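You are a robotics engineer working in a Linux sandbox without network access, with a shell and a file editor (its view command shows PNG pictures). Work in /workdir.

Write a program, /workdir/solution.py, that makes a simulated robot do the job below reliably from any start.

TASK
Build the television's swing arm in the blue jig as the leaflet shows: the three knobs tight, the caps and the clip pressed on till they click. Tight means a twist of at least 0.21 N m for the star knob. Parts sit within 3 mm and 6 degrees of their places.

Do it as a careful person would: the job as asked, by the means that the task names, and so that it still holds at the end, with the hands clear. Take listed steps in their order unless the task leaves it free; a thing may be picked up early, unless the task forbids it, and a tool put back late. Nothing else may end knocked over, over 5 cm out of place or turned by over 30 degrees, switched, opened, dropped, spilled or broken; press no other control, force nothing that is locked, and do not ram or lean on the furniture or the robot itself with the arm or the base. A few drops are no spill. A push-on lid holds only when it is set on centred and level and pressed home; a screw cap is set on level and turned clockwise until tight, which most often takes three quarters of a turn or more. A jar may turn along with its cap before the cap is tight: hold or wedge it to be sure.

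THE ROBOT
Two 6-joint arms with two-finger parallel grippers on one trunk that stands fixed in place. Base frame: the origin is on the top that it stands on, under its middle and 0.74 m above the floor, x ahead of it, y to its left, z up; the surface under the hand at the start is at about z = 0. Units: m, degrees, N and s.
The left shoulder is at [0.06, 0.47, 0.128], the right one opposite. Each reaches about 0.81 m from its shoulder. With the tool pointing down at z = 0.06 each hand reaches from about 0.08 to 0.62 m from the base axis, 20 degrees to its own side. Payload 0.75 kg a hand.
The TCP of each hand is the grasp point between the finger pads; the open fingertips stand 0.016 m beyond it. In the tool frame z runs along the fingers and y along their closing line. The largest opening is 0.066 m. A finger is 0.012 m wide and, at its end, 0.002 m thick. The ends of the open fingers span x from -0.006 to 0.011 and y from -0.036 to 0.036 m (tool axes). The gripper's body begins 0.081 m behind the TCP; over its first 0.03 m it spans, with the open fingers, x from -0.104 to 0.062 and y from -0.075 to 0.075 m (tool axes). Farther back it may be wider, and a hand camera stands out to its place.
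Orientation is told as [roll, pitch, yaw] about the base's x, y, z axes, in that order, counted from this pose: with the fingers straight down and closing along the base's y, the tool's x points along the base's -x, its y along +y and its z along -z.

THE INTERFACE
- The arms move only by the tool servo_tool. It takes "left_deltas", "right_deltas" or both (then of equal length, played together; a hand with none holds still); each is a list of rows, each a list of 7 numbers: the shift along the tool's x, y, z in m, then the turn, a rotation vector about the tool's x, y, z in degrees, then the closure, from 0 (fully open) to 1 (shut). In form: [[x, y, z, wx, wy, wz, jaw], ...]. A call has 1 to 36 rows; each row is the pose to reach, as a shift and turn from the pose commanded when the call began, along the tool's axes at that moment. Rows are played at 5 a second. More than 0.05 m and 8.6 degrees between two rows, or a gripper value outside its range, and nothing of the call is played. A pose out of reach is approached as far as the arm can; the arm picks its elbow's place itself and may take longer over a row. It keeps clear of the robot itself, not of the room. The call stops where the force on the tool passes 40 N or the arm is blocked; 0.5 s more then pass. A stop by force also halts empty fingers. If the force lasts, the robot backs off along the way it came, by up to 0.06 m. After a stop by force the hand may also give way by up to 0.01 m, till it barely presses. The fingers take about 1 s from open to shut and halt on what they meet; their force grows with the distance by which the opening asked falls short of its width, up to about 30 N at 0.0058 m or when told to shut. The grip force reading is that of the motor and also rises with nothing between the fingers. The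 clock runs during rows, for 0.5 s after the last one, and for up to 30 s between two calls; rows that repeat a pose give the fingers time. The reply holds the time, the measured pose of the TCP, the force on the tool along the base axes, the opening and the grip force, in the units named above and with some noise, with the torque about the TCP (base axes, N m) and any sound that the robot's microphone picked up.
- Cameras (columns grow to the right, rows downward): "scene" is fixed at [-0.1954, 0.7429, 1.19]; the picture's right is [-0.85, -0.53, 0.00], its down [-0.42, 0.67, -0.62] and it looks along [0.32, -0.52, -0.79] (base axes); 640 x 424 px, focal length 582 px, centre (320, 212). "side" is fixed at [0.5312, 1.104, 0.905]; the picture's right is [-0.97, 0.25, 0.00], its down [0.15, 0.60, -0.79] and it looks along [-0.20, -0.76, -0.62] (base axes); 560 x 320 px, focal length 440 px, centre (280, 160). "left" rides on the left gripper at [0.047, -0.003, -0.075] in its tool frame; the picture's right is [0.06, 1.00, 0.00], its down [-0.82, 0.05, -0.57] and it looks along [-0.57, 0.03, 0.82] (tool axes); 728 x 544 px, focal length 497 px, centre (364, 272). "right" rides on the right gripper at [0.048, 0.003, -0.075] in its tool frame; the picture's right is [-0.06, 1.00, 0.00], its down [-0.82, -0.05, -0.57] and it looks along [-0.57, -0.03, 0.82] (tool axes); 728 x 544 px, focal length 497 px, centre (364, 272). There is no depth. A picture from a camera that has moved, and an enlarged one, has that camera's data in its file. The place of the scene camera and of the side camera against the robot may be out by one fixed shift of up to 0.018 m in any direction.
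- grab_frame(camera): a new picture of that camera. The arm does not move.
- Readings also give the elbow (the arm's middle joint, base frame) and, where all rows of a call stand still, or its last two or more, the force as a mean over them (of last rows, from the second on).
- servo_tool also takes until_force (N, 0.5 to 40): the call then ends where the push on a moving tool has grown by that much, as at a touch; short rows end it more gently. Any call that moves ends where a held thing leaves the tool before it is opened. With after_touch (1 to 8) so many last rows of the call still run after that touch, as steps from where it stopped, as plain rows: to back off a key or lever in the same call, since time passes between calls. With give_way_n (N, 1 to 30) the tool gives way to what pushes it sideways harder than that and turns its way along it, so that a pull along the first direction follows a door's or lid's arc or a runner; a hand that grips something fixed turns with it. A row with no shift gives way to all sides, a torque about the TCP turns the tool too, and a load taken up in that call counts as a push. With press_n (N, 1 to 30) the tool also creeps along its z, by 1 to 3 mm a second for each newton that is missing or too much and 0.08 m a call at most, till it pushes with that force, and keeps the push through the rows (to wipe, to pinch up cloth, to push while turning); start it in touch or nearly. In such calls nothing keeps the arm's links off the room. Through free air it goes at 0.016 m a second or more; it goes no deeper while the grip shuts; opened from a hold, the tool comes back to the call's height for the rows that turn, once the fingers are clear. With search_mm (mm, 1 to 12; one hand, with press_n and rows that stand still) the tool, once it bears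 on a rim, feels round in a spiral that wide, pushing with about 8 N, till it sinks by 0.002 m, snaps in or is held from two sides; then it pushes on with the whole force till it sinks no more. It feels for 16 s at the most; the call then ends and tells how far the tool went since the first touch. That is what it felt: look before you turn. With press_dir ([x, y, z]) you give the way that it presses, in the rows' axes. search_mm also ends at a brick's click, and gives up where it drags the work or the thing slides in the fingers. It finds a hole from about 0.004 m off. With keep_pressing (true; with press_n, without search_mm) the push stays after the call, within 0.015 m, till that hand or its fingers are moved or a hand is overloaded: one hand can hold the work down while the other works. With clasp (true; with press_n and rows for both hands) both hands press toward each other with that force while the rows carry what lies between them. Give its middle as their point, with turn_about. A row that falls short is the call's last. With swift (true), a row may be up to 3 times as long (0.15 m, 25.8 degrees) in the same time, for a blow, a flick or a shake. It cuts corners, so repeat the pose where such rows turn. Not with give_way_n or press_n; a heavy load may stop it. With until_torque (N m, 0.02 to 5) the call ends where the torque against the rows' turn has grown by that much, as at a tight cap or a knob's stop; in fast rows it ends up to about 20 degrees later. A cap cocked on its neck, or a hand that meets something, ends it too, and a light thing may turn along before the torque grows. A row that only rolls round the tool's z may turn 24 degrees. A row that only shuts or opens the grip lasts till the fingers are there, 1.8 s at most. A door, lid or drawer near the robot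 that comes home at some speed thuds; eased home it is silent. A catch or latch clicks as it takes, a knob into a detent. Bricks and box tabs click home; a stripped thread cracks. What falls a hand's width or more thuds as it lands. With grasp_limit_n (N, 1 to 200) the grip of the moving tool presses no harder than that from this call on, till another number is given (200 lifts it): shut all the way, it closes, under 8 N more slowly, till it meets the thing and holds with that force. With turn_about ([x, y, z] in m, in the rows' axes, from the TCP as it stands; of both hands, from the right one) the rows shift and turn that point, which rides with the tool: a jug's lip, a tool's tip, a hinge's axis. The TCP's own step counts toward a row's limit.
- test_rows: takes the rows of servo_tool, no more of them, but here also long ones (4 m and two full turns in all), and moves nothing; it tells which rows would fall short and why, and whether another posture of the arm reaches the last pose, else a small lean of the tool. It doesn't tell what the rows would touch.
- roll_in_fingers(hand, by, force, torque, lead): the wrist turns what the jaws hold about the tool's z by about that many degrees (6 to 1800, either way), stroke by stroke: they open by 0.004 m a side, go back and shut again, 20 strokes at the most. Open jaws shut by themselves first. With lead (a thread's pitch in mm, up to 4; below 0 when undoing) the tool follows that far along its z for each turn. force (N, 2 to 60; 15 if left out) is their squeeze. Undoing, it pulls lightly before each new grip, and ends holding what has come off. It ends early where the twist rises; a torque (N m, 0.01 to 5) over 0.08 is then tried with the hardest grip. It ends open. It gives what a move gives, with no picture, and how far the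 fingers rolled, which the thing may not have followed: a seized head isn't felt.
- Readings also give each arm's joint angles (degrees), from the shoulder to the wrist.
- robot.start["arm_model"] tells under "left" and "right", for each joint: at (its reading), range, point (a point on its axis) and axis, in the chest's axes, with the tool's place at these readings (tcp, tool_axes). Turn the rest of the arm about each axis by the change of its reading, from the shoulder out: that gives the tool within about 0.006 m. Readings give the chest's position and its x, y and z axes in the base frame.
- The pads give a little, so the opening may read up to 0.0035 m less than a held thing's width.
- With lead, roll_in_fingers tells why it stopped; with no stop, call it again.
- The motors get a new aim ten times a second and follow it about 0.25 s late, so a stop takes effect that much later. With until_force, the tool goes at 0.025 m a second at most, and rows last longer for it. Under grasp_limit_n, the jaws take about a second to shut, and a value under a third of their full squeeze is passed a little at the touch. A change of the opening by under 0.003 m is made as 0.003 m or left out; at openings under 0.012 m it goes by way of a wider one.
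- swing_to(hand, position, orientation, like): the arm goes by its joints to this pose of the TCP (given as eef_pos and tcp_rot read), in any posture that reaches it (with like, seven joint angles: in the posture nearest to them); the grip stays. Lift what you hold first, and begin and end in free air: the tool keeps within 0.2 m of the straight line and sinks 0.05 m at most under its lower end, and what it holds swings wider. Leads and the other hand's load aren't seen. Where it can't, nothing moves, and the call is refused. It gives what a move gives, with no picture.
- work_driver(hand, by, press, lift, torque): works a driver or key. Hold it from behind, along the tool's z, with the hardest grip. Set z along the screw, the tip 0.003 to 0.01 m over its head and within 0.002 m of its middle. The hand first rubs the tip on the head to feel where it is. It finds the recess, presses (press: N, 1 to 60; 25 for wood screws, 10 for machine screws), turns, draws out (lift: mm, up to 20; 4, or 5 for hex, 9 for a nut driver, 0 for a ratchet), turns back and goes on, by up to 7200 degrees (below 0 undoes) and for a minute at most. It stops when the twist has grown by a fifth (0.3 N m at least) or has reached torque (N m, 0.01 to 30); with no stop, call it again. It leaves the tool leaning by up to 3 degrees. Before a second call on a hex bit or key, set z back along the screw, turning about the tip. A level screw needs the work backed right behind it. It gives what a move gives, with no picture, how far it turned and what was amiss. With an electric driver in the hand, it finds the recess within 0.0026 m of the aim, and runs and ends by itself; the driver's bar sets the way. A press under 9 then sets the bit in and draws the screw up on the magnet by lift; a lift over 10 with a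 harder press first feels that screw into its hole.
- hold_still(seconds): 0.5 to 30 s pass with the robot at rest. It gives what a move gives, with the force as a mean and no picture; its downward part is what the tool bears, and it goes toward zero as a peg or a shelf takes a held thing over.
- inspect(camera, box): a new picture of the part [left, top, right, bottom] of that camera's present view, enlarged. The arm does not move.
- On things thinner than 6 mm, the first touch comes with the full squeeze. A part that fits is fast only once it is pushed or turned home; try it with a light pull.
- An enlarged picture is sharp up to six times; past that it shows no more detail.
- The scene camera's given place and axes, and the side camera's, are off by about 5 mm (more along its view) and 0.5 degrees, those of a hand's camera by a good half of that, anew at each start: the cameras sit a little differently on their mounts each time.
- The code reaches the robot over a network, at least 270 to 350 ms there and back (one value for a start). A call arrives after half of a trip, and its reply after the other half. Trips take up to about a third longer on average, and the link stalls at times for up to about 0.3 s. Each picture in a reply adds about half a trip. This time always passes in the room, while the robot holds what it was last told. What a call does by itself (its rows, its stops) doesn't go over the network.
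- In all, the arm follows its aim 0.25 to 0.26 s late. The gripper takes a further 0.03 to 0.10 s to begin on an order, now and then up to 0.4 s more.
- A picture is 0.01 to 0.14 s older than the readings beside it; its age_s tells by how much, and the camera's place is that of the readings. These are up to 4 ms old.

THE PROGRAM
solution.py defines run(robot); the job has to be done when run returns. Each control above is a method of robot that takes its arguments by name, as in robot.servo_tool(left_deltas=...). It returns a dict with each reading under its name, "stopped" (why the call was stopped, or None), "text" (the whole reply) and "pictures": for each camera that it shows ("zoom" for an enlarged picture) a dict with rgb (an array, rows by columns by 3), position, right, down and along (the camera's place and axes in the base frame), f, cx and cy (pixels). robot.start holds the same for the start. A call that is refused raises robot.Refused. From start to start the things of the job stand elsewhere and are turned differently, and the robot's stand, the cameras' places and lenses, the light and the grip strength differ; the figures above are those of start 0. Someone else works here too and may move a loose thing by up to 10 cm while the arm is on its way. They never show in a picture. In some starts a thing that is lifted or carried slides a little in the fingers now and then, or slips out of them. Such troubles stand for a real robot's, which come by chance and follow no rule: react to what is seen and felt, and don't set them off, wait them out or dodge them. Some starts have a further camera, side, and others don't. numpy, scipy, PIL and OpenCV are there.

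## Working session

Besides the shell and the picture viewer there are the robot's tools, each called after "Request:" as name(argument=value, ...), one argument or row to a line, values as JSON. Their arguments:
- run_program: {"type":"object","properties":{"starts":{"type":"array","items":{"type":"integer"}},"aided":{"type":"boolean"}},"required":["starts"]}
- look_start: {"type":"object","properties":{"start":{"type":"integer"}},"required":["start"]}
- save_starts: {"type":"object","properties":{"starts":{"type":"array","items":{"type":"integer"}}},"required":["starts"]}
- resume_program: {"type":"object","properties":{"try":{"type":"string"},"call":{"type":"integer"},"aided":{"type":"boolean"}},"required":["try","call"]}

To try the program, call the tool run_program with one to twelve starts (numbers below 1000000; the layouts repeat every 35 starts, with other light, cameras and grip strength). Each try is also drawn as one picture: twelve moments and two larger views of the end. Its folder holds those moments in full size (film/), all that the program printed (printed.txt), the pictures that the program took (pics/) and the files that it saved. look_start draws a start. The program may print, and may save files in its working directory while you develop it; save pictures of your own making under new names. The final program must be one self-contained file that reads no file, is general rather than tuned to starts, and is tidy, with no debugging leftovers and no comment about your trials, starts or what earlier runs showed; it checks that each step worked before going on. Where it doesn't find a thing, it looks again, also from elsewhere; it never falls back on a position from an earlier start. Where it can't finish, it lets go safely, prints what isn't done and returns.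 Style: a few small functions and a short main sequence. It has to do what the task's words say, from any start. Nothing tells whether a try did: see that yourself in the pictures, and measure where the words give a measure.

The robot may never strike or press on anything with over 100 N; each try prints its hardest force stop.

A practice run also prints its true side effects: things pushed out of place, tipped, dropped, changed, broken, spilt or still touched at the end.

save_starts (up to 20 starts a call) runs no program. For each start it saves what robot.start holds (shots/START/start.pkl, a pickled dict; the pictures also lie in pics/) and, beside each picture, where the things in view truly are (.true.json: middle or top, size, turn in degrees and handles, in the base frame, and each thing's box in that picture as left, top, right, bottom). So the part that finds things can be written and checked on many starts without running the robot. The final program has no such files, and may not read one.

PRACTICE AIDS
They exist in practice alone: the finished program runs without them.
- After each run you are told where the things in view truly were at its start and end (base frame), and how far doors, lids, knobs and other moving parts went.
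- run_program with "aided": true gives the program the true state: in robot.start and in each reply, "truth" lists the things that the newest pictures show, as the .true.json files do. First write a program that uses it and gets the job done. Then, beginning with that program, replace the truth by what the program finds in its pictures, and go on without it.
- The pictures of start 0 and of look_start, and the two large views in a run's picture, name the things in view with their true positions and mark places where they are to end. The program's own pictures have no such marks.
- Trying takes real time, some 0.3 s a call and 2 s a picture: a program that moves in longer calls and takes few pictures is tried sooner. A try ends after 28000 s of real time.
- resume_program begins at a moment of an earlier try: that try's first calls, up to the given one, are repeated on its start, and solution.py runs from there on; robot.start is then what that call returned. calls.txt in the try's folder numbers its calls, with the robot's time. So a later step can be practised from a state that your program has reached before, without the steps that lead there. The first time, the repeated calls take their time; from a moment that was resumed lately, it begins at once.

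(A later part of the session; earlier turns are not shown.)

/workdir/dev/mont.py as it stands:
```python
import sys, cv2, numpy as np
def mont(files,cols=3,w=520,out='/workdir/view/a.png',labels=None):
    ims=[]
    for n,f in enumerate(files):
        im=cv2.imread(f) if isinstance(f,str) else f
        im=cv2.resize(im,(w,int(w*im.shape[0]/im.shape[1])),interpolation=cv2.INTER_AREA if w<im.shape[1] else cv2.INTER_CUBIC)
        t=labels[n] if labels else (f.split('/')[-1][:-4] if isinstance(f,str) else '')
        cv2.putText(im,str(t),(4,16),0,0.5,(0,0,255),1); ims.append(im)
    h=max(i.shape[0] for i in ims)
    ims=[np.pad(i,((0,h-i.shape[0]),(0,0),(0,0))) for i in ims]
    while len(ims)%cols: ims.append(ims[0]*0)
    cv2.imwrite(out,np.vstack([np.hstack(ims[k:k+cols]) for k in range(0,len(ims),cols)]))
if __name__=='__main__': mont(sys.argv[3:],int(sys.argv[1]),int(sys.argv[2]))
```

Request:
run_program(
  starts=[199,200,201,202,203,204,205,206,207,208,209,210],
)

```text
start 199: the program ran to its end; ended at 2265 s after 960 calls; force stops 0; side effects: none; picture: runs/047_start199/film.png
truly, at the start (base frame, m): nylon washer middle [0.269, -0.134, 0.02], turned 85.0 degrees; flanged bush middle [0.089, 0.011, 0.012], turned 2.0 degrees; long arm middle [0.179, 0.611, 0.035], turned 68.0 degrees; steel washer middle [0.332, -0.14, 0.02], turned 85.0 degrees; nylon washer middle [0.264, -0.198, 0.02], turned 85.0 degrees; flanged bush middle [0.362, -0.371, 0.012], turned -46.0 degrees; short arm middle [0.1, 0.222, 0.035], turned 16.0 degrees; steel washer middle [0.327, -0.203, 0.02], turned 85.0 degrees; nylon washer middle [0.259, -0.262, 0.02], turned 85.0 degrees; flanged bush middle [0.168, 0.071, 0.012], turned -2.0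 degrees; swivel head middle [0.443, 0.66, 0.02], turned 13.0 degrees; steel washer middle [0.322, -0.267, 0.02], turned 85.0 degrees; television plate middle [0.639, 0.55, 0.017], turned 160.0 degrees; star knob middle [0.393, -0.046, 0.009], turned -146.0 degrees; star knob middle [0.199, -0.051, 0.009], turned -78.0 degrees; star knob middle [0.271, -0.064, 0.009], turned -15.0 degrees
truly, at the end (base frame, m): nylon washer middle [0.338, 0.305, 0.036], turned 119.0 degrees; flanged bush middle [0.353, 0.07, 0.108], turned -14.0 degrees; long arm middle [0.322, 0.238, 0.076], turned -104.0 degrees; steel washer middle [0.353, 0.07, 0.124], turned 94.0 degrees; nylon washer middle [0.353, 0.069, 0.095], turned 110.0 degrees; flanged bush middle [0.305, 0.169, 0.079], turned 56.0 degrees; short arm middle [0.329, 0.119, 0.106], turned -64.0 degrees; steel washer middle [0.338, 0.305, 0.065], turned 118.0 degrees; flanged bush middle [0.338, 0.305, 0.049], turned 29.0 degrees; swivel head middle [0.337, 0.057, 0.119], turned -139.0 degrees; steel washer middle [0.306, 0.169, 0.094], turned 137.0 degrees; television plate middle [0.316, 0.038, 0.13], turned -139.0 degrees; star knob middle [0.353, 0.07, 0.134], turned -5.0 degrees; star knob middle [0.305, 0.17, 0.105], turned -102.0 degrees; star knob middle [0.338, 0.305, 0.075], turned -13.0 degrees; lock cap middle [0.33, 0.026, 0.136], turned -97.0 degrees

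start 200: the program ran to its end; ended at 1986 s after 848 calls; force stops 0; side effects: none; picture: runs/047_start200/film.png
truly, at the start (base frame, m): nylon washer middle [0.361, -0.097, 0.02], turned 79.0 degrees; flanged bush middle [0.198, 0.107, 0.012], turned 71.0 degrees; long arm middle [0.387, 0.579, 0.035], turned -91.0 degrees; steel washer middle [0.424, -0.11, 0.02], turned 79.0 degrees; nylon washer middle [0.348, -0.16, 0.02], turned 79.0 degrees; flanged bush middle [0.265, -0.186, 0.012], turned -155.0 degrees; short arm middle [0.167, 0.31, 0.035], turned -139.0 degrees; steel washer middle [0.411, -0.172, 0.02], turned 79.0 degrees; nylon washer middle [0.336, -0.223, 0.02], turned 79.0 degrees; flanged bush middle [0.516, -0.22, 0.012], turned -122.0 degrees; swivel head middle [0.152, 0.596, 0.02], turned 175.0 degrees; steel washer middle [0.399, -0.235, 0.02], turned 79.0 degrees; television plate middle [0.575, 0.513, 0.013], turned 163.0 degrees; star knob middle [0.191, 0.007, 0.009], turned -22.0 degrees; star knob middle [0.115, -0.091, 0.009], turned -42.0 degrees; star knob middle [0.596, -0.088, 0.009], turned -19.0 degrees
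truly, at the end (base frame, m): nylon washer middle [0.337, 0.305, 0.036], turned 99.0 degrees; flanged bush middle [0.338, 0.305, 0.05], turned 84.0 degrees; long arm middle [0.322, 0.238, 0.076], turned -104.0 degrees; steel washer middle [0.353, 0.07, 0.124], turned 37.0 degrees; flanged bush middle [0.354, 0.07, 0.108], turned 179.0 degrees; short arm middle [0.329, 0.119, 0.106], turned -64.0 degrees; steel washer middle [0.337, 0.305, 0.065], turned 111.0 degrees; flanged bush middle [0.305, 0.169, 0.079], turned -37.0 degrees; swivel head middle [0.338, 0.058, 0.119], turned -142.0 degrees; steel washer middle [0.305, 0.17, 0.094], turned 148.0 degrees; television plate middle [0.316, 0.04, 0.13], turned -142.0 degrees; star knob middle [0.338, 0.305, 0.075], turned 76.0 degrees; star knob middle [0.305, 0.17, 0.105], turned -29.0 degrees; star knob middle [0.354, 0.07, 0.134], turned 1.0 degrees; lock cap middle [0.33, 0.027, 0.136], turned -61.0 degrees; lock cap middle [0.306, 0.057, 0.136], turned -22.0 degrees

start 201: the program ran to its end; ended at 2319 s after 949 calls; force stops 1, the hardest at 40 N; side effects: none; picture: runs/047_start201/film.png
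truly, at the start (base frame, m): nylon washer middle [0.276, -0.217, 0.02], turned 83.0 degrees; flanged bush middle [0.486, 0.021, 0.012], turned -68.0 degrees; long arm middle [0.242, 0.571, 0.035], turned 79.0 degrees; steel washer middle [0.34, -0.224, 0.02], turned 83.0 degrees; nylon washer middle [0.269, -0.28, 0.02], turned 83.0 degrees; flanged bush middle [0.277, -0.459, 0.012], turned 155.0 degrees; short arm middle [0.093, 0.1, 0.035], turned 20.0 degrees; steel washer middle [0.333, -0.287, 0.02], turned 83.0 degrees; nylon washer middle [0.262, -0.344, 0.02], turned 83.0 degrees; flanged bush middle [0.157, -0.133, 0.012], turned 15.0 degrees; swivel head middle [0.419, 0.578, 0.02], turned 14.0 degrees; steel washer middle [0.325, -0.351, 0.02], turned 83.0 degrees; television plate middle [0.431, 0.458, 0.013], turned 178.0 degrees; star knob middle [0.139, -0.225, 0.009], turned -121.0 degrees; star knob middle [0.508, -0.196, 0.009], turned -78.0 degrees; star knob middle [0.428, -0.431, 0.009], turned -32.0 degrees
truly, at the end (base frame, m): nylon washer middle [0.338, 0.206, 0.036], turned 75.0 degrees; long arm middle [0.321, 0.138, 0.076], turned -104.0 degrees; steel washer middle [0.337, 0.206, 0.065], turned 118.0 degrees; nylon washer middle [0.304, 0.07, 0.065], turned 75.0 degrees; flanged bush middle [0.352, -0.029, 0.108], turned -167.0 degrees; short arm middle [0.328, 0.02, 0.106], turned -64.0 degrees; steel washer middle [0.352, -0.029, 0.124], turned 63.0 degrees; nylon washer middle [0.352, -0.03, 0.095], turned 108.0 degrees; flanged bush middle [0.338, 0.206, 0.049], turned 30.0 degrees; swivel head middle [0.337, -0.043, 0.119], turned -139.0 degrees; steel washer middle [0.304, 0.071, 0.094], turned 139.0 degrees; television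 plate middle [0.315, -0.061, 0.13], turned -139.0 degrees; star knob middle [0.338, 0.205, 0.075], turned -97.0 degrees; star knob middle [0.304, 0.071, 0.105], turned -53.0 degrees; star knob middle [0.352, -0.029, 0.134], turned -51.0 degrees; cable clip middle [0.321, 0.138, 0.063], turned -104.0 degrees

start 202: the program ran to its end; ended at 2056 s after 863 calls; force stops 0; side effects: none; picture: runs/047_start202/film.png
truly, at the start (base frame, m): nylon washer middle [0.321, -0.342, 0.02], turned 94.0 degrees; flanged bush middle [0.205, -0.024, 0.012], turned 102.0 degrees; long arm middle [0.111, 0.263, 0.035], turned 91.0 degrees; steel washer middle [0.385, -0.337, 0.02], turned 94.0 degrees; nylon washer middle [0.326, -0.405, 0.02], turned 94.0 degrees; flanged bush middle [0.232, -0.281, 0.012], turned 8.0 degrees; short arm middle [0.337, 0.227, 0.035], turned -178.0 degrees; steel washer middle [0.389, -0.401, 0.02], turned 94.0 degrees; nylon washer middle [0.33, -0.469, 0.02], turned 94.0 degrees; flanged bush middle [0.478, -0.072, 0.012], turned 137.0 degrees; swivel head middle [0.234, 0.307, 0.02], turned -135.0 degrees; steel washer middle [0.394, -0.465, 0.02], turned 94.0 degrees; television plate middle [0.404, 0.406, 0.015], turned -147.0 degrees; star knob middle [0.479, -0.253, 0.009], turned 150.0 degrees; star knob middle [0.384, -0.263, 0.009], turned -159.0 degrees; star knob middle [0.114, -0.317, 0.009], turned 146.0 degrees
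truly, at the end (base frame, m): flanged bush middle [0.338, 0.105, 0.05], turned 101.0 degrees; long arm middle [0.322, 0.037, 0.076], turned -104.0 degrees; steel washer middle [0.354, -0.13, 0.124], turned 107.0 degrees; flanged bush middle [0.305, -0.032, 0.079], turned 18.0 degrees; short arm middle [0.329, -0.082, 0.106], turned -64.0 degrees; steel washer middle [0.305, -0.031, 0.094], turned 177.0 degrees; flanged bush middle [0.353, -0.131, 0.108], turned 134.0 degrees; swivel head middle [0.337, -0.143, 0.119], turned -142.0 degrees; steel washer middle [0.338, 0.105, 0.065], turned 163.0 degrees; television plate middle [0.315, -0.161, 0.13], turned -142.0 degrees; star knob middle [0.338, 0.105, 0.075], turned 163.0 degrees; star knob middle [0.305, -0.031, 0.105], turned 178.0 degrees; star knob middle [0.354, -0.131, 0.134], turned 161.0 degrees; lock cap middle [0.329, -0.174, 0.136], turned 159.0 degrees; lock cap middle [0.305, -0.144, 0.136], turned 143.0 degrees; cable clip middle [0.322, 0.037, 0.063], turned -103.0 degrees

start 203: the program ran to its end; ended at 2189 s after 906 calls; force stops 0; side effects: none; picture: runs/047_start203/film.png
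truly, at the start (base frame, m): nylon washer middle [0.331, -0.222, 0.02], turned 92.0 degrees; flanged bush middle [0.172, 0.052, 0.012], turned 84.0 degrees; long arm middle [0.09, 0.196, 0.035], turned -146.0 degrees; steel washer middle [0.395, -0.22, 0.02], turned 92.0 degrees; nylon washer middle [0.333, -0.286, 0.02], turned 92.0 degrees; flanged bush middle [0.463, -0.189, 0.012], turned -55.0 degrees; short arm middle [0.26, 0.489, 0.035], turned 92.0 degrees; steel washer middle [0.397, -0.284, 0.02], turned 92.0 degrees; nylon washer middle [0.336, -0.35, 0.02], turned 92.0 degrees; flanged bush middle [0.49, -0.341, 0.012], turned -94.0 degrees; swivel head middle [0.347, 0.529, 0.02], turned 144.0 degrees; steel washer middle [0.4, -0.348, 0.02], turned 92.0 degrees; television plate middle [0.565, 0.294, 0.017], turned 148.0 degrees; star knob middle [0.45, -0.051, 0.009], turned -129.0 degrees; star knob middle [0.26, -0.219, 0.009], turned -56.0 degrees; star knob middle [0.279, -0.443, 0.009], turned 82.0 degrees
truly, at the end (base frame, m): nylon washer middle [0.304, 0.019, 0.065], turned 98.0 degrees; flanged bush middle [0.338, 0.155, 0.05], turned 100.0 degrees; long arm middle [0.321, 0.087, 0.076], turned -104.0 degrees; steel washer middle [0.303, 0.02, 0.094], turned 39.0 degrees; short arm middle [0.328, -0.03, 0.106], turned -63.0 degrees; steel washer middle [0.353, -0.078, 0.124], turned 89.0 degrees; swivel head middle [0.338, -0.091, 0.119], turned -140.0 degrees; steel washer middle [0.337, 0.155, 0.065], turned 131.0 degrees; television plate middle [0.316, -0.11, 0.13], turned -140.0 degrees; star knob middle [0.304, 0.02, 0.105], turned -174.0 degrees; star knob middle [0.353, -0.079, 0.134], turned -52.0 degrees; star knob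 middle [0.338, 0.155, 0.075], turned 154.0 degrees; lock cap middle [0.306, -0.093, 0.136], turned 74.0 degrees; lock cap middle [0.331, -0.122, 0.136], turned -138.0 degrees; cable clip middle [0.321, 0.087, 0.063], turned 75.0 degrees; peg board middle [0.361, -0.289, 0.012], turned -88.0 degrees

start 204: the program ran to its end; ended at 2360 s after 978 calls; force stops 0; side effects: none; picture: runs/047_start204/film.png
truly, at the start (base frame, m): nylon washer middle [0.34, -0.244, 0.02], turned 88.0 degrees; flanged bush middle [0.489, 0.124, 0.012], turned 59.0 degrees; long arm middle [0.36, 0.346, 0.035], turned 123.0 degrees; steel washer middle [0.404, -0.246, 0.02], turned 88.0 degrees; nylon washer middle [0.337, -0.308, 0.02], turned 88.0 degrees; flanged bush middle [0.146, 0.05, 0.012], turned -125.0 degrees; short arm middle [0.077, 0.226, 0.035], turned -33.0 degrees; steel washer middle [0.401, -0.31, 0.02], turned 88.0 degrees; nylon washer middle [0.335, -0.372, 0.02], turned 88.0 degrees; flanged bush middle [0.471, -0.071, 0.012], turned -59.0 degrees; swivel head middle [0.239, 0.351, 0.02], turned -93.0 degrees; steel washer middle [0.399, -0.374, 0.02], turned 88.0 degrees; television plate middle [0.383, 0.48, 0.015], turned 132.0 degrees; star knob middle [0.239, -0.327, 0.009], turned 26.0 degrees; star knob middle [0.397, -0.178, 0.009], turned -5.0 degrees; star knob middle [0.459, -0.002, 0.009], turned 39.0 degrees
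truly, at the end (base frame, m): nylon washer middle [0.35, -0.029, 0.095], turned 109.0 degrees; flanged bush middle [0.305, 0.071, 0.079], turned 66.0 degrees; long arm middle [0.322, 0.138, 0.076], turned -104.0 degrees; steel washer middle [0.305, 0.07, 0.094], turned 137.0 degrees; flanged bush middle [0.338, 0.205, 0.05], turned -90.0 degrees; short arm middle [0.328, 0.021, 0.106], turned -66.0 degrees; steel washer middle [0.35, -0.029, 0.124], turned 91.0 degrees; nylon washer middle [0.338, 0.204, 0.036], turned 165.0 degrees; flanged bush middle [0.351, -0.029, 0.108], turned -45.0 degrees; swivel head middle [0.336, -0.043, 0.119], turned -137.0 degrees; steel washer middle [0.338, 0.205, 0.065], turned 145.0 degrees; television plate middle [0.315, -0.062, 0.13], turned -138.0 degrees; star knob middle [0.338, 0.205, 0.075], turned -163.0 degrees; star knob middle [0.305, 0.07, 0.105], turned 4.0 degrees; star knob middle [0.351, -0.029, 0.134], turned -68.0 degrees; lock cap middle [0.304, -0.047, 0.136], turned -14.0 degrees

start 205: the program ran to its end; ended at 2100 s after 876 calls; force stops 0; side effects: none; picture: runs/047_start205/film.png
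truly, at the start (base frame, m): nylon washer middle [0.232, -0.205, 0.02], turned 83.0 degrees; flanged bush middle [0.157, -0.304, 0.012], turned -9.0 degrees; long arm middle [0.25, 0.368, 0.035], turned -3.0 degrees; steel washer middle [0.296, -0.213, 0.02], turned 83.0 degrees; nylon washer middle [0.225, -0.269, 0.02], turned 83.0 degrees; flanged bush middle [0.454, -0.284, 0.012], turned -6.0 degrees; short arm middle [0.15, 0.082, 0.035], turned 8.0 degrees; steel washer middle [0.288, -0.276, 0.02], turned 83.0 degrees; nylon washer middle [0.217, -0.332, 0.02], turned 83.0 degrees; flanged bush middle [0.47, -0.167, 0.012], turned 64.0 degrees; swivel head middle [0.326, 0.461, 0.02], turned -150.0 degrees; steel washer middle [0.281, -0.34, 0.02], turned 83.0 degrees; television plate middle [0.599, 0.459, 0.013], turned 158.0 degrees; star knob middle [0.095, -0.021, 0.009], turned -157.0 degrees; star knob middle [0.162, -0.025, 0.009], turned -119.0 degrees; star knob middle [0.467, -0.084, 0.009], turned 129.0 degrees
truly, at the end (base frame, m): flanged bush middle [0.353, -0.03, 0.108], turned 109.0 degrees; long arm middle [0.321, 0.137, 0.076], turned -105.0 degrees; steel washer middle [0.304, 0.07, 0.094], turned -29.0 degrees; nylon washer middle [0.304, 0.069, 0.065], turned 48.0 degrees; flanged bush middle [0.339, 0.205, 0.049], turned 90.0 degrees; short arm middle [0.329, 0.019, 0.106], turned -63.0 degrees; steel washer middle [0.338, 0.206, 0.065], turned 119.0 degrees; nylon washer middle [0.353, -0.03, 0.095], turned 19.0 degrees; swivel head middle [0.337, -0.043, 0.119], turned -140.0 degrees; steel washer middle [0.353, -0.03, 0.124], turned 87.0 degrees; television plate middle [0.315, -0.061, 0.13], turned -140.0 degrees; star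 knob middle [0.353, -0.029, 0.134], turned 62.0 degrees; star knob middle [0.338, 0.205, 0.075], turned -144.0 degrees; star knob middle [0.303, 0.07, 0.105], turned 123.0 degrees; lock cap middle [0.305, -0.045, 0.136], turned -165.0 degrees; lock cap middle [0.33, -0.074, 0.136], turned -163.0 degrees

start 206: the program ran to its end; ended at 2217 s after 902 calls; force stops 0; side effects: none; picture: runs/047_start206/film.png
truly, at the start (base frame, m): nylon washer middle [0.196, -0.261, 0.02], turned 85.0 degrees; flanged bush middle [0.418, 0.065, 0.012], turned 165.0 degrees; long arm middle [0.133, -0.102, 0.035], turned -107.0 degrees; steel washer middle [0.26, -0.266, 0.02], turned 85.0 degrees; nylon washer middle [0.191, -0.325, 0.02], turned 85.0 degrees; flanged bush middle [0.413, -0.369, 0.012], turned -138.0 degrees; short arm middle [0.125, 0.201, 0.035], turned 116.0 degrees; steel washer middle [0.254, -0.33, 0.02], turned 85.0 degrees; nylon washer middle [0.185, -0.388, 0.02], turned 85.0 degrees; flanged bush middle [0.525, -0.265, 0.012], turned 161.0 degrees; swivel head middle [0.271, 0.348, 0.02], turned 122.0 degrees; steel washer middle [0.249, -0.394, 0.02], turned 85.0 degrees; television plate middle [0.525, 0.339, 0.013], turned -32.0 degrees; star knob middle [0.424, 0.127, 0.009], turned -106.0 degrees; star knob middle [0.451, -0.078, 0.009], turned -156.0 degrees; star knob middle [0.425, -0.262, 0.009], turned 25.0 degrees
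truly, at the end (base frame, m): nylon washer middle [0.288, 0.155, 0.036], turned 53.0 degrees; long arm middle [0.271, 0.087, 0.076], turned -104.0 degrees; steel washer middle [0.288, 0.154, 0.065], turned 74.0 degrees; nylon washer middle [0.255, 0.019, 0.065], turned -2.0 degrees; short arm middle [0.278, -0.031, 0.106], turned -64.0 degrees; steel washer middle [0.255, 0.019, 0.094], turned 132.0 degrees; flanged bush middle [0.302, -0.08, 0.108], turned -119.0 degrees; swivel head middle [0.287, -0.093, 0.119], turned -138.0 degrees; steel washer middle [0.302, -0.08, 0.124], turned 107.0 degrees; television plate middle [0.266, -0.112, 0.13], turned -138.0 degrees; star knob middle [0.288, 0.155, 0.075], turned 177.0 degrees; star knob middle [0.302, -0.08, 0.134], turned 123.0 degrees; star knob middle [0.255, 0.019, 0.105], turned 24.0 degrees; lock cap middle [0.255, -0.096, 0.136], turned 2.0 degrees; lock cap middle [0.28, -0.124, 0.136], turned 155.0 degrees; cable clip middle [0.271, 0.087, 0.063], turned -103.0 degrees

start 207: the program ran to its end; ended at 2395 s after 994 calls; force stops 0; side effects: none; picture: runs/047_start207/film.png
truly, at the start (base frame, m): nylon washer middle [0.351, -0.114, 0.02], turned 88.0 degrees; flanged bush middle [0.257, -0.119, 0.012], turned 143.0 degrees; long arm middle [0.251, 0.647, 0.035], turned 141.0 degrees; steel washer middle [0.415, -0.116, 0.02], turned 88.0 degrees; nylon washer middle [0.348, -0.177, 0.02], turned 88.0 degrees; flanged bush middle [0.516, 0.039, 0.012], turned 85.0 degrees; short arm middle [0.306, 0.49, 0.035], turned -170.0 degrees; steel washer middle [0.412, -0.18, 0.02], turned 88.0 degrees; nylon washer middle [0.346, -0.241, 0.02], turned 88.0 degrees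; flanged bush middle [0.442, 0.02, 0.012], turned 156.0 degrees; swivel head middle [0.139, 0.256, 0.02], turned -72.0 degrees; steel washer middle [0.409, -0.244, 0.02], turned 88.0 degrees; television plate middle [0.299, 0.419, 0.015], turned 95.0 degrees; star knob middle [0.069, 0.082, 0.009], turned -139.0 degrees; star knob middle [0.601, -0.194, 0.009], turned 59.0 degrees; star knob middle [0.143, -0.263, 0.009], turned 34.0 degrees
truly, at the end (base frame, m): flanged bush middle [0.338, 0.305, 0.05], turned -153.0 degrees; long arm middle [0.321, 0.237, 0.076], turned -103.0 degrees; steel washer middle [0.353, 0.069, 0.124], turned -140.0 degrees; nylon washer middle [0.338, 0.305, 0.036], turned 120.0 degrees; flanged bush middle [0.305, 0.169, 0.079], turned 79.0 degrees; short arm middle [0.329, 0.118, 0.106], turned -64.0 degrees; nylon washer middle [0.353, 0.069, 0.095], turned 70.0 degrees; flanged bush middle [0.353, 0.069, 0.108], turned -53.0 degrees; swivel head middle [0.336, 0.056, 0.119], turned -142.0 degrees; television plate middle [0.314, 0.038, 0.13], turned -142.0 degrees; star knob middle [0.353, 0.069, 0.134], turned 62.0 degrees; star knob middle [0.338, 0.305, 0.075], turned 43.0 degrees; star knob middle [0.305, 0.169, 0.105], turned -39.0 degrees; lock cap middle [0.304, 0.055, 0.136], turned -13.0 degrees; lock cap middle [0.328, 0.025, 0.136], turned -163.0 degrees; cable clip middle [0.321, 0.237, 0.063], turned -103.0 degrees

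start 208: the program ran to its end; ended at 2180 s after 892 calls; force stops 0; side effects: none; picture: runs/047_start208/film.png
truly, at the start (base frame, m): nylon washer middle [0.249, -0.145, 0.02], turned 98.0 degrees; flanged bush middle [0.172, 0.06, 0.012], turned 161.0 degrees; long arm middle [0.34, 0.642, 0.035], turned -79.0 degrees; steel washer middle [0.312, -0.136, 0.02], turned 98.0 degrees; nylon washer middle [0.258, -0.209, 0.02], turned 98.0 degrees; flanged bush middle [0.194, -0.017, 0.012], turned -23.0 degrees; short arm middle [0.275, 0.456, 0.035], turned -158.0 degrees; steel washer middle [0.321, -0.2, 0.02], turned 98.0 degrees; nylon washer middle [0.267, -0.272, 0.02], turned 98.0 degrees; flanged bush middle [0.403, -0.042, 0.012], turned -12.0 degrees; swivel head middle [0.457, 0.381, 0.02], turned 80.0 degrees; steel washer middle [0.33, -0.263, 0.02], turned 98.0 degrees; television plate middle [0.16, 0.615, 0.013], turned -30.0 degrees; star knob middle [0.428, -0.231, 0.009], turned 38.0 degrees; star knob middle [0.445, -0.103, 0.009], turned -140.0 degrees; star knob middle [0.627, -0.203, 0.009], turned -55.0 degrees
truly, at the end (base frame, m): nylon washer middle [0.352, 0.07, 0.095], turned 81.0 degrees; flanged bush middle [0.305, 0.17, 0.079], turned -148.0 degrees; long arm middle [0.322, 0.238, 0.076], turned -104.0 degrees; steel washer middle [0.352, 0.07, 0.124], turned 84.0 degrees; nylon washer middle [0.304, 0.171, 0.065], turned 97.0 degrees; flanged bush middle [0.338, 0.305, 0.049], turned 19.0 degrees; short arm middle [0.329, 0.119, 0.106], turned -65.0 degrees; steel washer middle [0.338, 0.305, 0.065], turned 128.0 degrees; flanged bush middle [0.352, 0.07, 0.108], turned -9.0 degrees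; swivel head middle [0.337, 0.057, 0.119], turned -138.0 degrees; steel washer middle [0.305, 0.171, 0.094], turned 136.0 degrees; television plate middle [0.315, 0.038, 0.13], turned -138.0 degrees; star knob middle [0.338, 0.305, 0.075], turned 99.0 degrees; star knob middle [0.305, 0.17, 0.105], turned -160.0 degrees; star knob middle [0.352, 0.07, 0.134], turned -6.0 degrees; lock cap middle [0.33, 0.026, 0.136], turned 7.0 degrees

start 209: the program ran to its end; ended at 2471 s after 1080 calls; force stops 0; side effects: none; picture: runs/047_start209/film.png
truly, at the start (base frame, m): nylon washer middle [0.208, -0.308, 0.02], turned 93.0 degrees; flanged bush middle [0.21, -0.075, 0.012], turned -119.0 degrees; long arm middle [0.128, 0.179, 0.035], turned 78.0 degrees; steel washer middle [0.272, -0.305, 0.02], turned 93.0 degrees; nylon washer middle [0.211, -0.372, 0.02], turned 93.0 degrees; flanged bush middle [0.459, -0.081, 0.012], turned 131.0 degrees; short arm middle [0.382, 0.497, 0.035], turned 173.0 degrees; steel washer middle [0.275, -0.369, 0.02], turned 93.0 degrees; nylon washer middle [0.214, -0.435, 0.02], turned 93.0 degrees; flanged bush middle [0.093, -0.121, 0.012], turned -30.0 degrees; swivel head middle [0.278, 0.337, 0.02], turned -73.0 degrees; steel washer middle [0.278, -0.433, 0.02], turned 93.0 degrees; television plate middle [0.564, 0.336, 0.013], turned 162.0 degrees; star knob middle [0.469, 0.013, 0.009], turned -150.0 degrees; star knob middle [0.47, -0.298, 0.009], turned -43.0 degrees; star knob middle [0.421, -0.411, 0.009], turned 36.0 degrees
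truly, at the end (base frame, m): nylon washer middle [0.304, -0.031, 0.065], turned 103.0 degrees; flanged bush middle [0.337, 0.105, 0.049], turned -72.0 degrees; long arm middle [0.32, 0.037, 0.076], turned -104.0 degrees; steel washer middle [0.303, -0.031, 0.094], turned 160.0 degrees; nylon washer middle [0.338, 0.105, 0.036], turned 89.0 degrees; flanged bush middle [0.308, -0.002, 0.075], turned 148.0 degrees; short arm middle [0.327, -0.079, 0.106], turned -64.0 degrees; steel washer middle [0.266, -0.372, 0.02], turned 93.0 degrees; nylon washer middle [0.351, -0.128, 0.095], turned 128.0 degrees; flanged bush middle [0.303, -0.03, 0.079], turned -102.0 degrees; swivel head middle [0.278, 0.337, 0.02], turned -73.0 degrees; steel washer middle [0.337, 0.105, 0.065], turned 175.0 degrees; television plate middle [0.564, 0.336, 0.013], turned 162.0 degrees; star knob middle [0.469, 0.013, 0.009], turned -150.0 degrees; star knob middle [0.303, -0.031, 0.104], turned -58.0 degrees; star knob middle [0.338, 0.105, 0.075], turned 90.0 degrees
Stopped because no bush is in sight. Not done: bush, swivel head, steel washer, knob, plate, cap, cap, clip, squaring the head.

start 210: the program ran to its end; ended at 2120 s after 899 calls; force stops 1, the hardest at 40 N; side effects: none; picture: runs/047_start210/film.png
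truly, at the start (base frame, m): nylon washer middle [0.25, -0.27, 0.02], turned 62.0 degrees; flanged bush middle [0.343, -0.49, 0.012], turned 7.0 degrees; long arm middle [0.586, 0.289, 0.035], turned 99.0 degrees; steel washer middle [0.307, -0.3, 0.02], turned 62.0 degrees; nylon washer middle [0.22, -0.326, 0.02], turned 62.0 degrees; flanged bush middle [0.458, -0.178, 0.012], turned 41.0 degrees; short arm middle [0.215, 0.295, 0.035], turned 178.0 degrees; steel washer middle [0.276, -0.357, 0.02], turned 62.0 degrees; nylon washer middle [0.19, -0.383, 0.02], turned 62.0 degrees; flanged bush middle [0.438, -0.411, 0.012], turned -56.0 degrees; swivel head middle [0.203, 0.452, 0.02], turned 8.0 degrees; steel washer middle [0.246, -0.413, 0.02], turned 62.0 degrees; television plate middle [0.348, 0.418, 0.013], turned -131.0 degrees; star knob middle [0.645, -0.355, 0.009], turned 171.0 degrees; star knob middle [0.459, -0.24, 0.009], turned -14.0 degrees; star knob middle [0.425, -0.493, 0.009], turned -52.0 degrees
truly, at the end (base frame, m): nylon washer middle [0.338, 0.105, 0.036], turned 75.0 degrees; flanged bush middle [0.304, -0.032, 0.079], turned 106.0 degrees; long arm middle [0.321, 0.036, 0.076], turned -104.0 degrees; steel washer middle [0.304, -0.032, 0.094], turned 141.0 degrees; nylon washer middle [0.305, -0.033, 0.065], turned 75.0 degrees; flanged bush middle [0.353, -0.129, 0.108], turned 52.0 degrees; short arm middle [0.329, -0.08, 0.106], turned -64.0 degrees; steel washer middle [0.353, -0.129, 0.124], turned 107.0 degrees; flanged bush middle [0.338, 0.105, 0.05], turned 7.0 degrees; swivel head middle [0.337, -0.142, 0.119], turned -140.0 degrees; television plate middle [0.316, -0.16, 0.13], turned -139.0 degrees; star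 knob middle [0.353, -0.129, 0.134], turned 163.0 degrees; star knob middle [0.338, 0.105, 0.075], turned 11.0 degrees; star knob middle [0.305, -0.032, 0.105], turned -50.0 degrees; lock cap middle [0.33, -0.173, 0.136], turned 44.0 degrees; lock cap middle [0.305, -0.144, 0.136], turned -110.0 degrees
```

View /workdir/runs/047_start209/film.png

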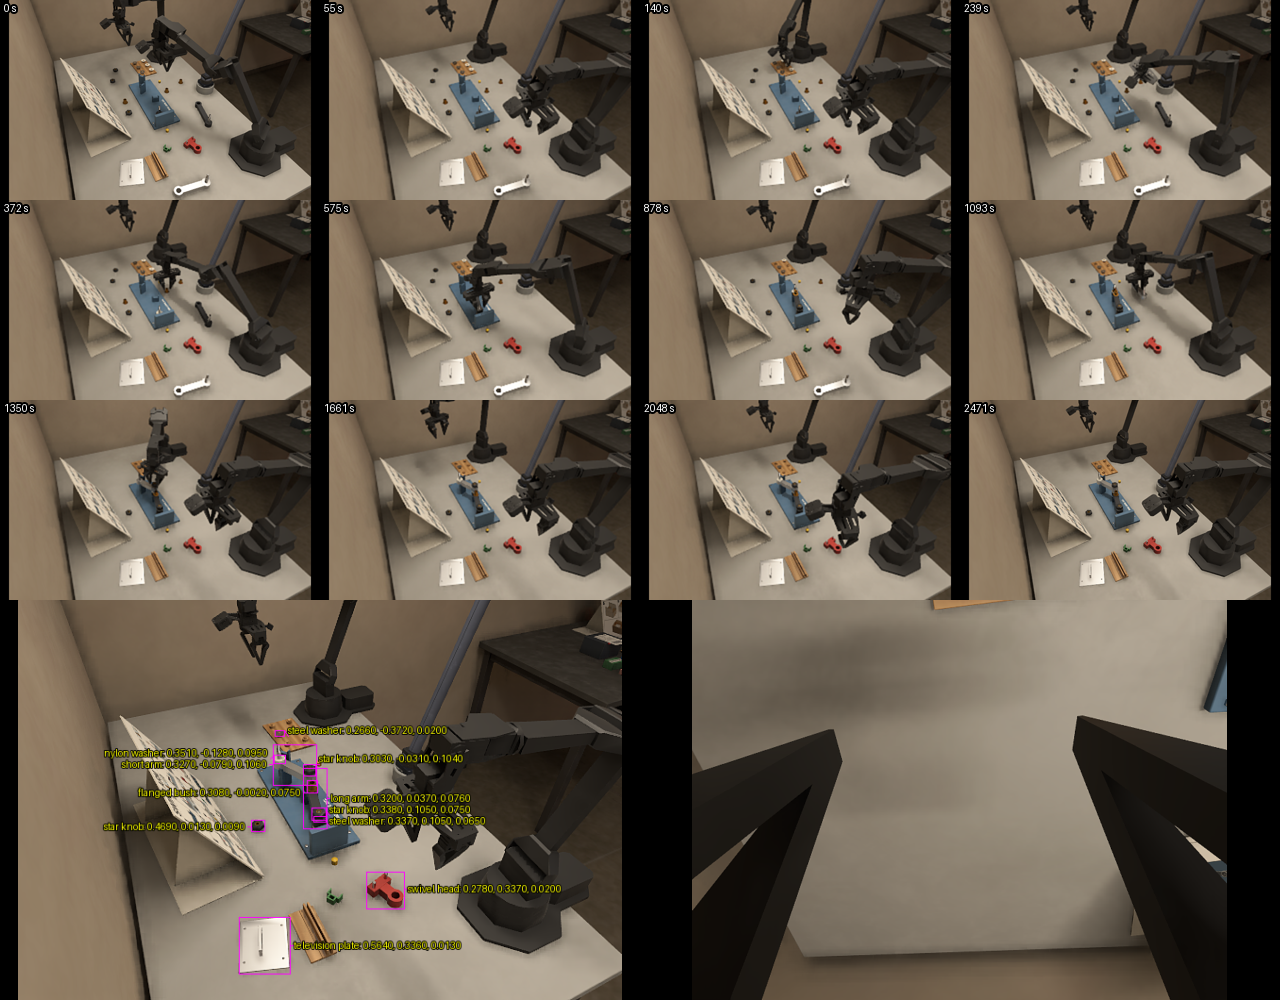

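```bash
cd /workdir; ls runs/047_start209 runs/047_start209/film; ls runs/047_start209/pics | wc -l; cat runs/047_start209/printed.txt; head -5 runs/047_start209/calls.txt | cut -c1-250; for d in runs/047_*; do echo $d $(wc -c < $d/printed.txt); done
```

```text
runs/047_start209:
calls.txt
film
film.png
pics
printed.txt
solution.py

runs/047_start209/film:
00_0s.png
01_55s.png
02_140s.png
03_239s.png
04_372s.png
05_575s.png
06_878s.png
07_1093s.png
08_1350s.png
09_1661s.png
10_2048s.png
11_2471s.png
688
Stopped because no bush is in sight. Not done: bush, swivel head, steel washer, knob, plate, cap, cap, clip, squaring the head.
1 0.2 s grab_frame
2 0.7 s grab_frame
3 6.0 s servo_tool
4 7.2 s servo_tool
5 10.2 s servo_tool
runs/047_start199 0
runs/047_start200 0
runs/047_start201 0
runs/047_start202 0
runs/047_start203 0
runs/047_start204 0
runs/047_start205 0
runs/047_start206 0
runs/047_start207 0
runs/047_start208 0
runs/047_start209 128
runs/047_start210 0
```

```bash
cd /workdir && awk '$2>1380 && $2<1660' runs/047_start209/calls.txt | awk '{printf "%s:%s:%s ", $1,$2,substr($4,1,1); for(i=5;i<=NF;i++) printf "%s ", $i} END {print ""}' | cut -c1-2500; ls runs/047_start209/pics | tr '\n' ' ' | cut -c1-300
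```

```text
582:1381.0:s 583:1382.2:s 584:1385.3:s 585:1386.6:s 586:1387.6:s 587:1388.8:s 588:1390.9:s 589:1392.8:s 590:1393.2:g 591:1402.6:s 592:1404.4:s 593:1404.8:g 594:1407.5:s 595:1409.5:s 596:1410.6:s 597:1412.4:s 598:1413.9:s 599:1416.1:s 600:1421.2:s 601:1423.8:s 602:1424.2:g 603:1426.8:s 604:1428.4:s 605:1429.7:s 606:1430.9:s 607:1432.7:s 608:1437.1:s 609:1437.4:g 610:1440.4:s 611:1442.2:s 612:1443.4:s 613:1444.8:s 614:1446.7:s 615:1450.5:s 616:1450.8:g 617:1453.7:s 618:1455.9:s 619:1457.9:s 620:1459.8:s 621:1461.4:s 622:1468.3:s 623:1476.1:s 624:1477.3:s 625:1477.6:g 626:1479.2:s 627:1481.1:s 628:1483.1:s 629:1483.4:g 630:1488.6:s 631:1490.7:s 632:1491.0:g 633:1494.0:s 634:1494.4:g 635:1497.4:s 636:1497.7:g 637:1500.4:s 638:1500.7:g 639:1504.3:s 640:1504.6:g 641:1507.3:s 642:1507.6:g 643:1510.2:s 644:1510.6:g 645:1513.2:s 646:1513.5:g 647:1516.3:s 648:1516.7:g 649:1520.1:s 650:1520.4:g 651:1524.8:s 652:1525.2:g 653:1528.4:s 654:1528.7:g 655:1533.4:s 656:1535.5:s 657:1535.8:g 658:1538.9:s 659:1539.2:g 660:1542.2:s 661:1542.6:g 662:1545.2:s 663:1545.5:g 664:1549.1:s 665:1549.5:g 666:1552.1:s 667:1552.4:g 668:1555.1:s 669:1555.4:g 670:1558.0:s 671:1558.3:g 672:1561.2:s 673:1561.5:g 674:1564.9:s 675:1565.2:g 676:1569.7:s 677:1570.0:g 678:1573.2:s 679:1573.5:g 680:1577.2:s 681:1607.9:s 682:1608.2:g 683:1611.3:s 684:1611.6:g 685:1614.6:s 686:1615.0:g 687:1617.6:s 688:1617.9:g 689:1621.5:s 690:1621.9:g 691:1624.5:s 692:1624.8:g 693:1627.5:s 694:1627.9:g 695:1630.5:s 696:1630.8:g 697:1633.7:s 698:1634.0:g 699:1637.4:s 700:1637.7:g 701:1642.2:s 702:1642.5:g 703:1645.7:s 704:1646.0:g 705:1649.3:s 706:1651.7:s 707:1652.0:g 708:1655.1:s 709:1655.4:g 710:1658.4:s 711:1658.8:g 
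000_left.json 000_left.png 000_right.json 000_right.png 000_scene.json 000_scene.png 000_side.json 000_side.png 001_left.json 001_left.png 002_right.json 002_right.png 009_left.json 009_left.png 011_left.json 011_left.png 014_left.json 014_left.png 016_left.json 016_left.png 019_left.json 019_left.p
```

```bash
cd /workdir && ls runs/047_start209/pics/*.png | awk -F/ '{split($4,a,"_"); if(a[1]>=609 && a[1]<=640) print}' | head -9 > /tmp/l; cat /tmp/l | xargs -n1 basename | tr '\n' ' '; dev/py dev/mont.py 3 480 $(cat /tmp/l)
```

```text
basename: missing operand
Try 'basename --help' for more information.
Traceback (most recent call last):
  File "/workdir/dev/mont.py", line 13, in <module>
    if __name__=='__main__': mont(sys.argv[3:],int(sys.argv[1]),int(sys.argv[2]))
                             ~~~~^^^^^^^^^^^^^^^^^^^^^^^^^^^^^^^^^^^^^^^^^^^^^^^^
  File "/workdir/dev/mont.py", line 9, in mont
    h=max(i.shape[0] for i in ims)
ValueError: max() iterable argument is empty
```

View /workdir/view/a.png

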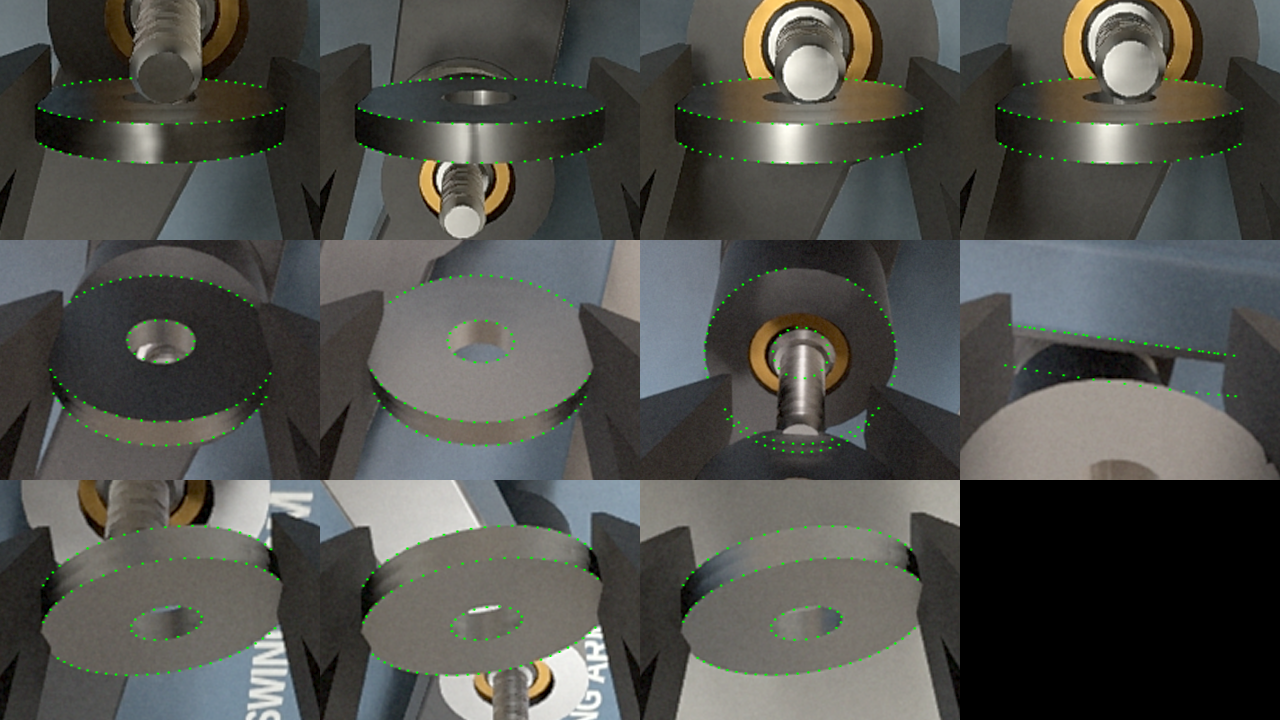

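```bash
cd /workdir && ls runs/047_start209/pics/*.png | xargs -n1 basename | sed 's/.png//;s/_left/L/;s/_right/R/' | tr '\n' ' ' | cut -c1-2200; echo; cat runs/047_start209/pics/009_left.json | head -c 600
```

```text
000L 000R 000_scene 000_side 001L 002R 009L 011L 014L 016L 019L 021L 024L 026L 029L 031L 034L 036L 040R 043R 045R 048R 050R 053R 055R 058R 060R 063R 065R 068R 072R 082R 094L 1001L 1003L 1005L 1007L 1009L 1011L 1013L 1015L 1017L 1019L 1022R 1024R 1026R 1028R 102L 1030R 1032R 1034R 1036R 1038R 1040R 1042R 1044R 1047L 1049L 1052L 1054L 1056L 1058L 1060L 1062L 1064L 1066L 1068L 1070L 1073R 1075R 1077R 1079R 1081R 1083R 1085R 1087R 1089R 1091R 1093R 1095R 1098L 1100L 1102L 1104L 1106L 1108L 1111L 1113L 1115L 1117L 1119L 1121L 1124R 1126R 1128R 1130R 1132R 1134R 1136R 1138R 1140R 1142R 1144R 1146R 114L 117L 122L 131L 137R 140R 142R 148L 160L 170L 175L 178L 186L 196L 200L 204L 206L 215L 227L 231L 236R 244R 255L 265L 275L 280L 283R 292R 302L 310L 320L 365L 368R 375R 388R 392R 395R 404R 406R 408R 411L 413L 416L 418L 420L 422L 424L 426L 428L 430L 432L 434L 437R 439R 441R 444R 446R 448R 450R 452R 454R 456R 458R 460R 465R 473R 486R 489R 491R 495R 499L 508L 520R 527R 529R 531R 533R 542R 552R 556R 559R 568R 579R 583R 585R 592R 604R 646R 649R 659R 666R 673R 682R 686R 689L 691L 694L 696L 698L 700L 702L 704L 706L 708L 710L 712L 715R 717R 719R 721R 723R 725R 727R 729R 731R 733R 735R 737R 741L 743L 745L 747L 749L 751L 753L 755L 757L 759L 761L 763L 766R 768R 770R 773R 775R 777R 779R 781R 783R 785R 787R 789R 792L 794L 796L 798L 800L 802L 804L 806L 808L 810L 813L 815L 818R 820R 822R 824R 826R 828R 830R 832R 834R 836R 838R 840R 843L 845L 847L 850L 852L 854L 856L 858L 860L 862L 864L 866L 869R 871R 873R 875R 877R 879R 881R 883R 885R 887R 889R 891R 895L 897L 899L 901L 903L 905L 907L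 909L 911L 913L 915L 917L 920R 922R 924R 926R 928R 930R 932R 934R 936R 938R 940R 942R 946L 948L 950L 952L 954L 956L 958L 960L 962L 964L 966L 968L 971R 973R 975R 977R 979R 981R 983R 985R 987R 989R 991R 993R 997L 999L 

{"position": [0.3087, 0.4681, 0.3368], "right": [-0.0611, 0.9981, -0.0044], "down": [0.809, 0.0521, 0.5854], "along": [0.5846, 0.0322, -0.8107], "f": 497.0, "cx": 364.0, "cy": 272.0, "age_s": 0.03}
```

```bash
cd /workdir && P=runs/047_start209/pics; dev/py dev/mont.py 3 430 $P/649_right.png $P/659_right.png $P/666_right.png $P/673_right.png $P/682_right.png $P/686_right.png $P/719_right.png $P/721_right.png $P/723_right.png
```

```text
(no output)
```

View /workdir/view/a.png

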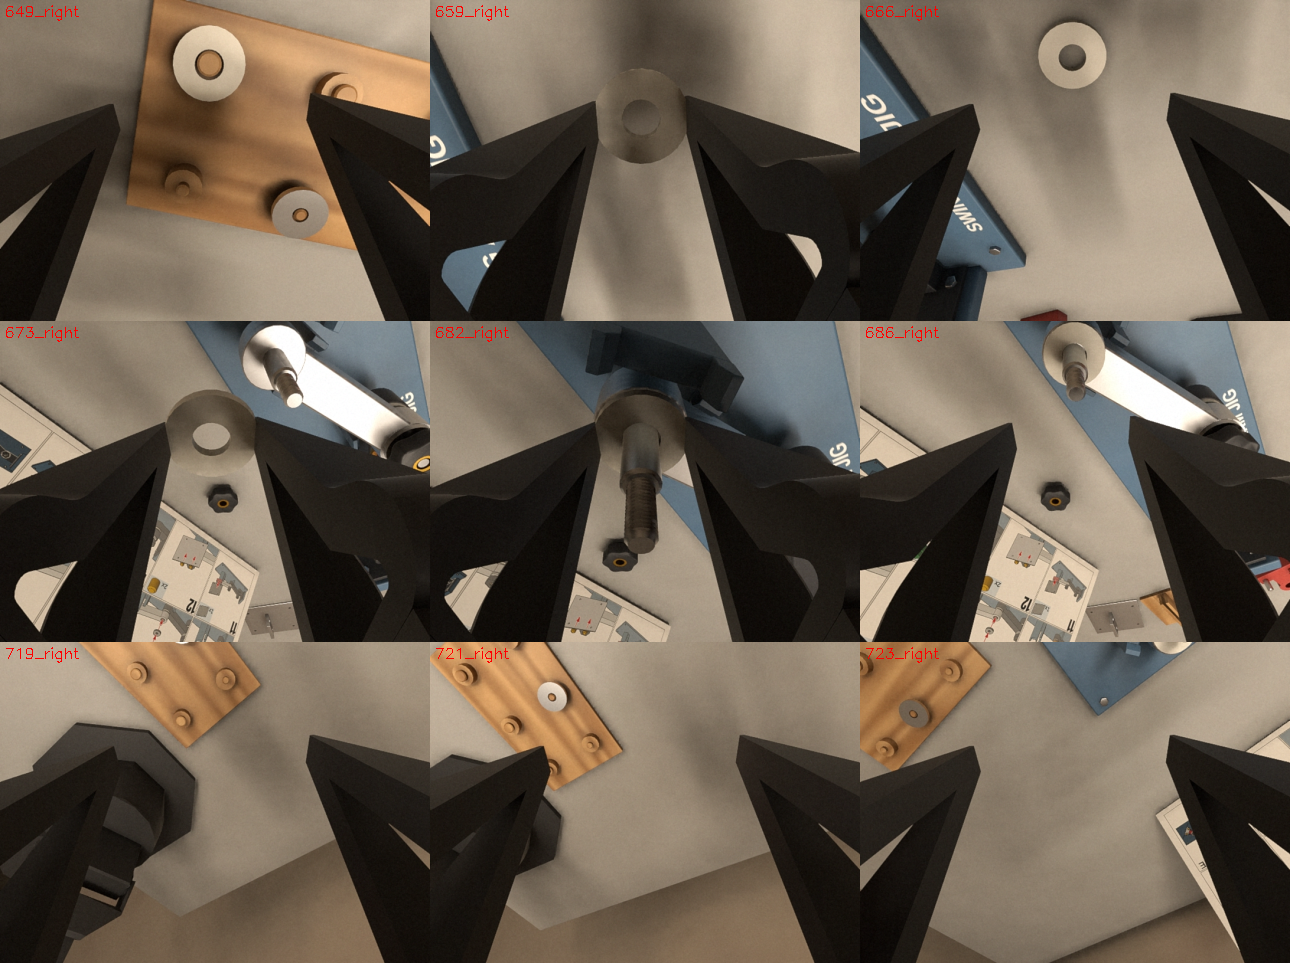

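```bash
cd /workdir && P=runs/047_start209/pics; dev/py dev/mont.py 4 360 $P/388_right.png $P/392_right.png $P/395_right.png $P/404_right.png $P/406_right.png $P/408_right.png $P/465_right.png $P/473_right.png $P/486_right.png $P/489_right.png $P/491_right.png $P/495_right.png
```

```text
(no output)
```

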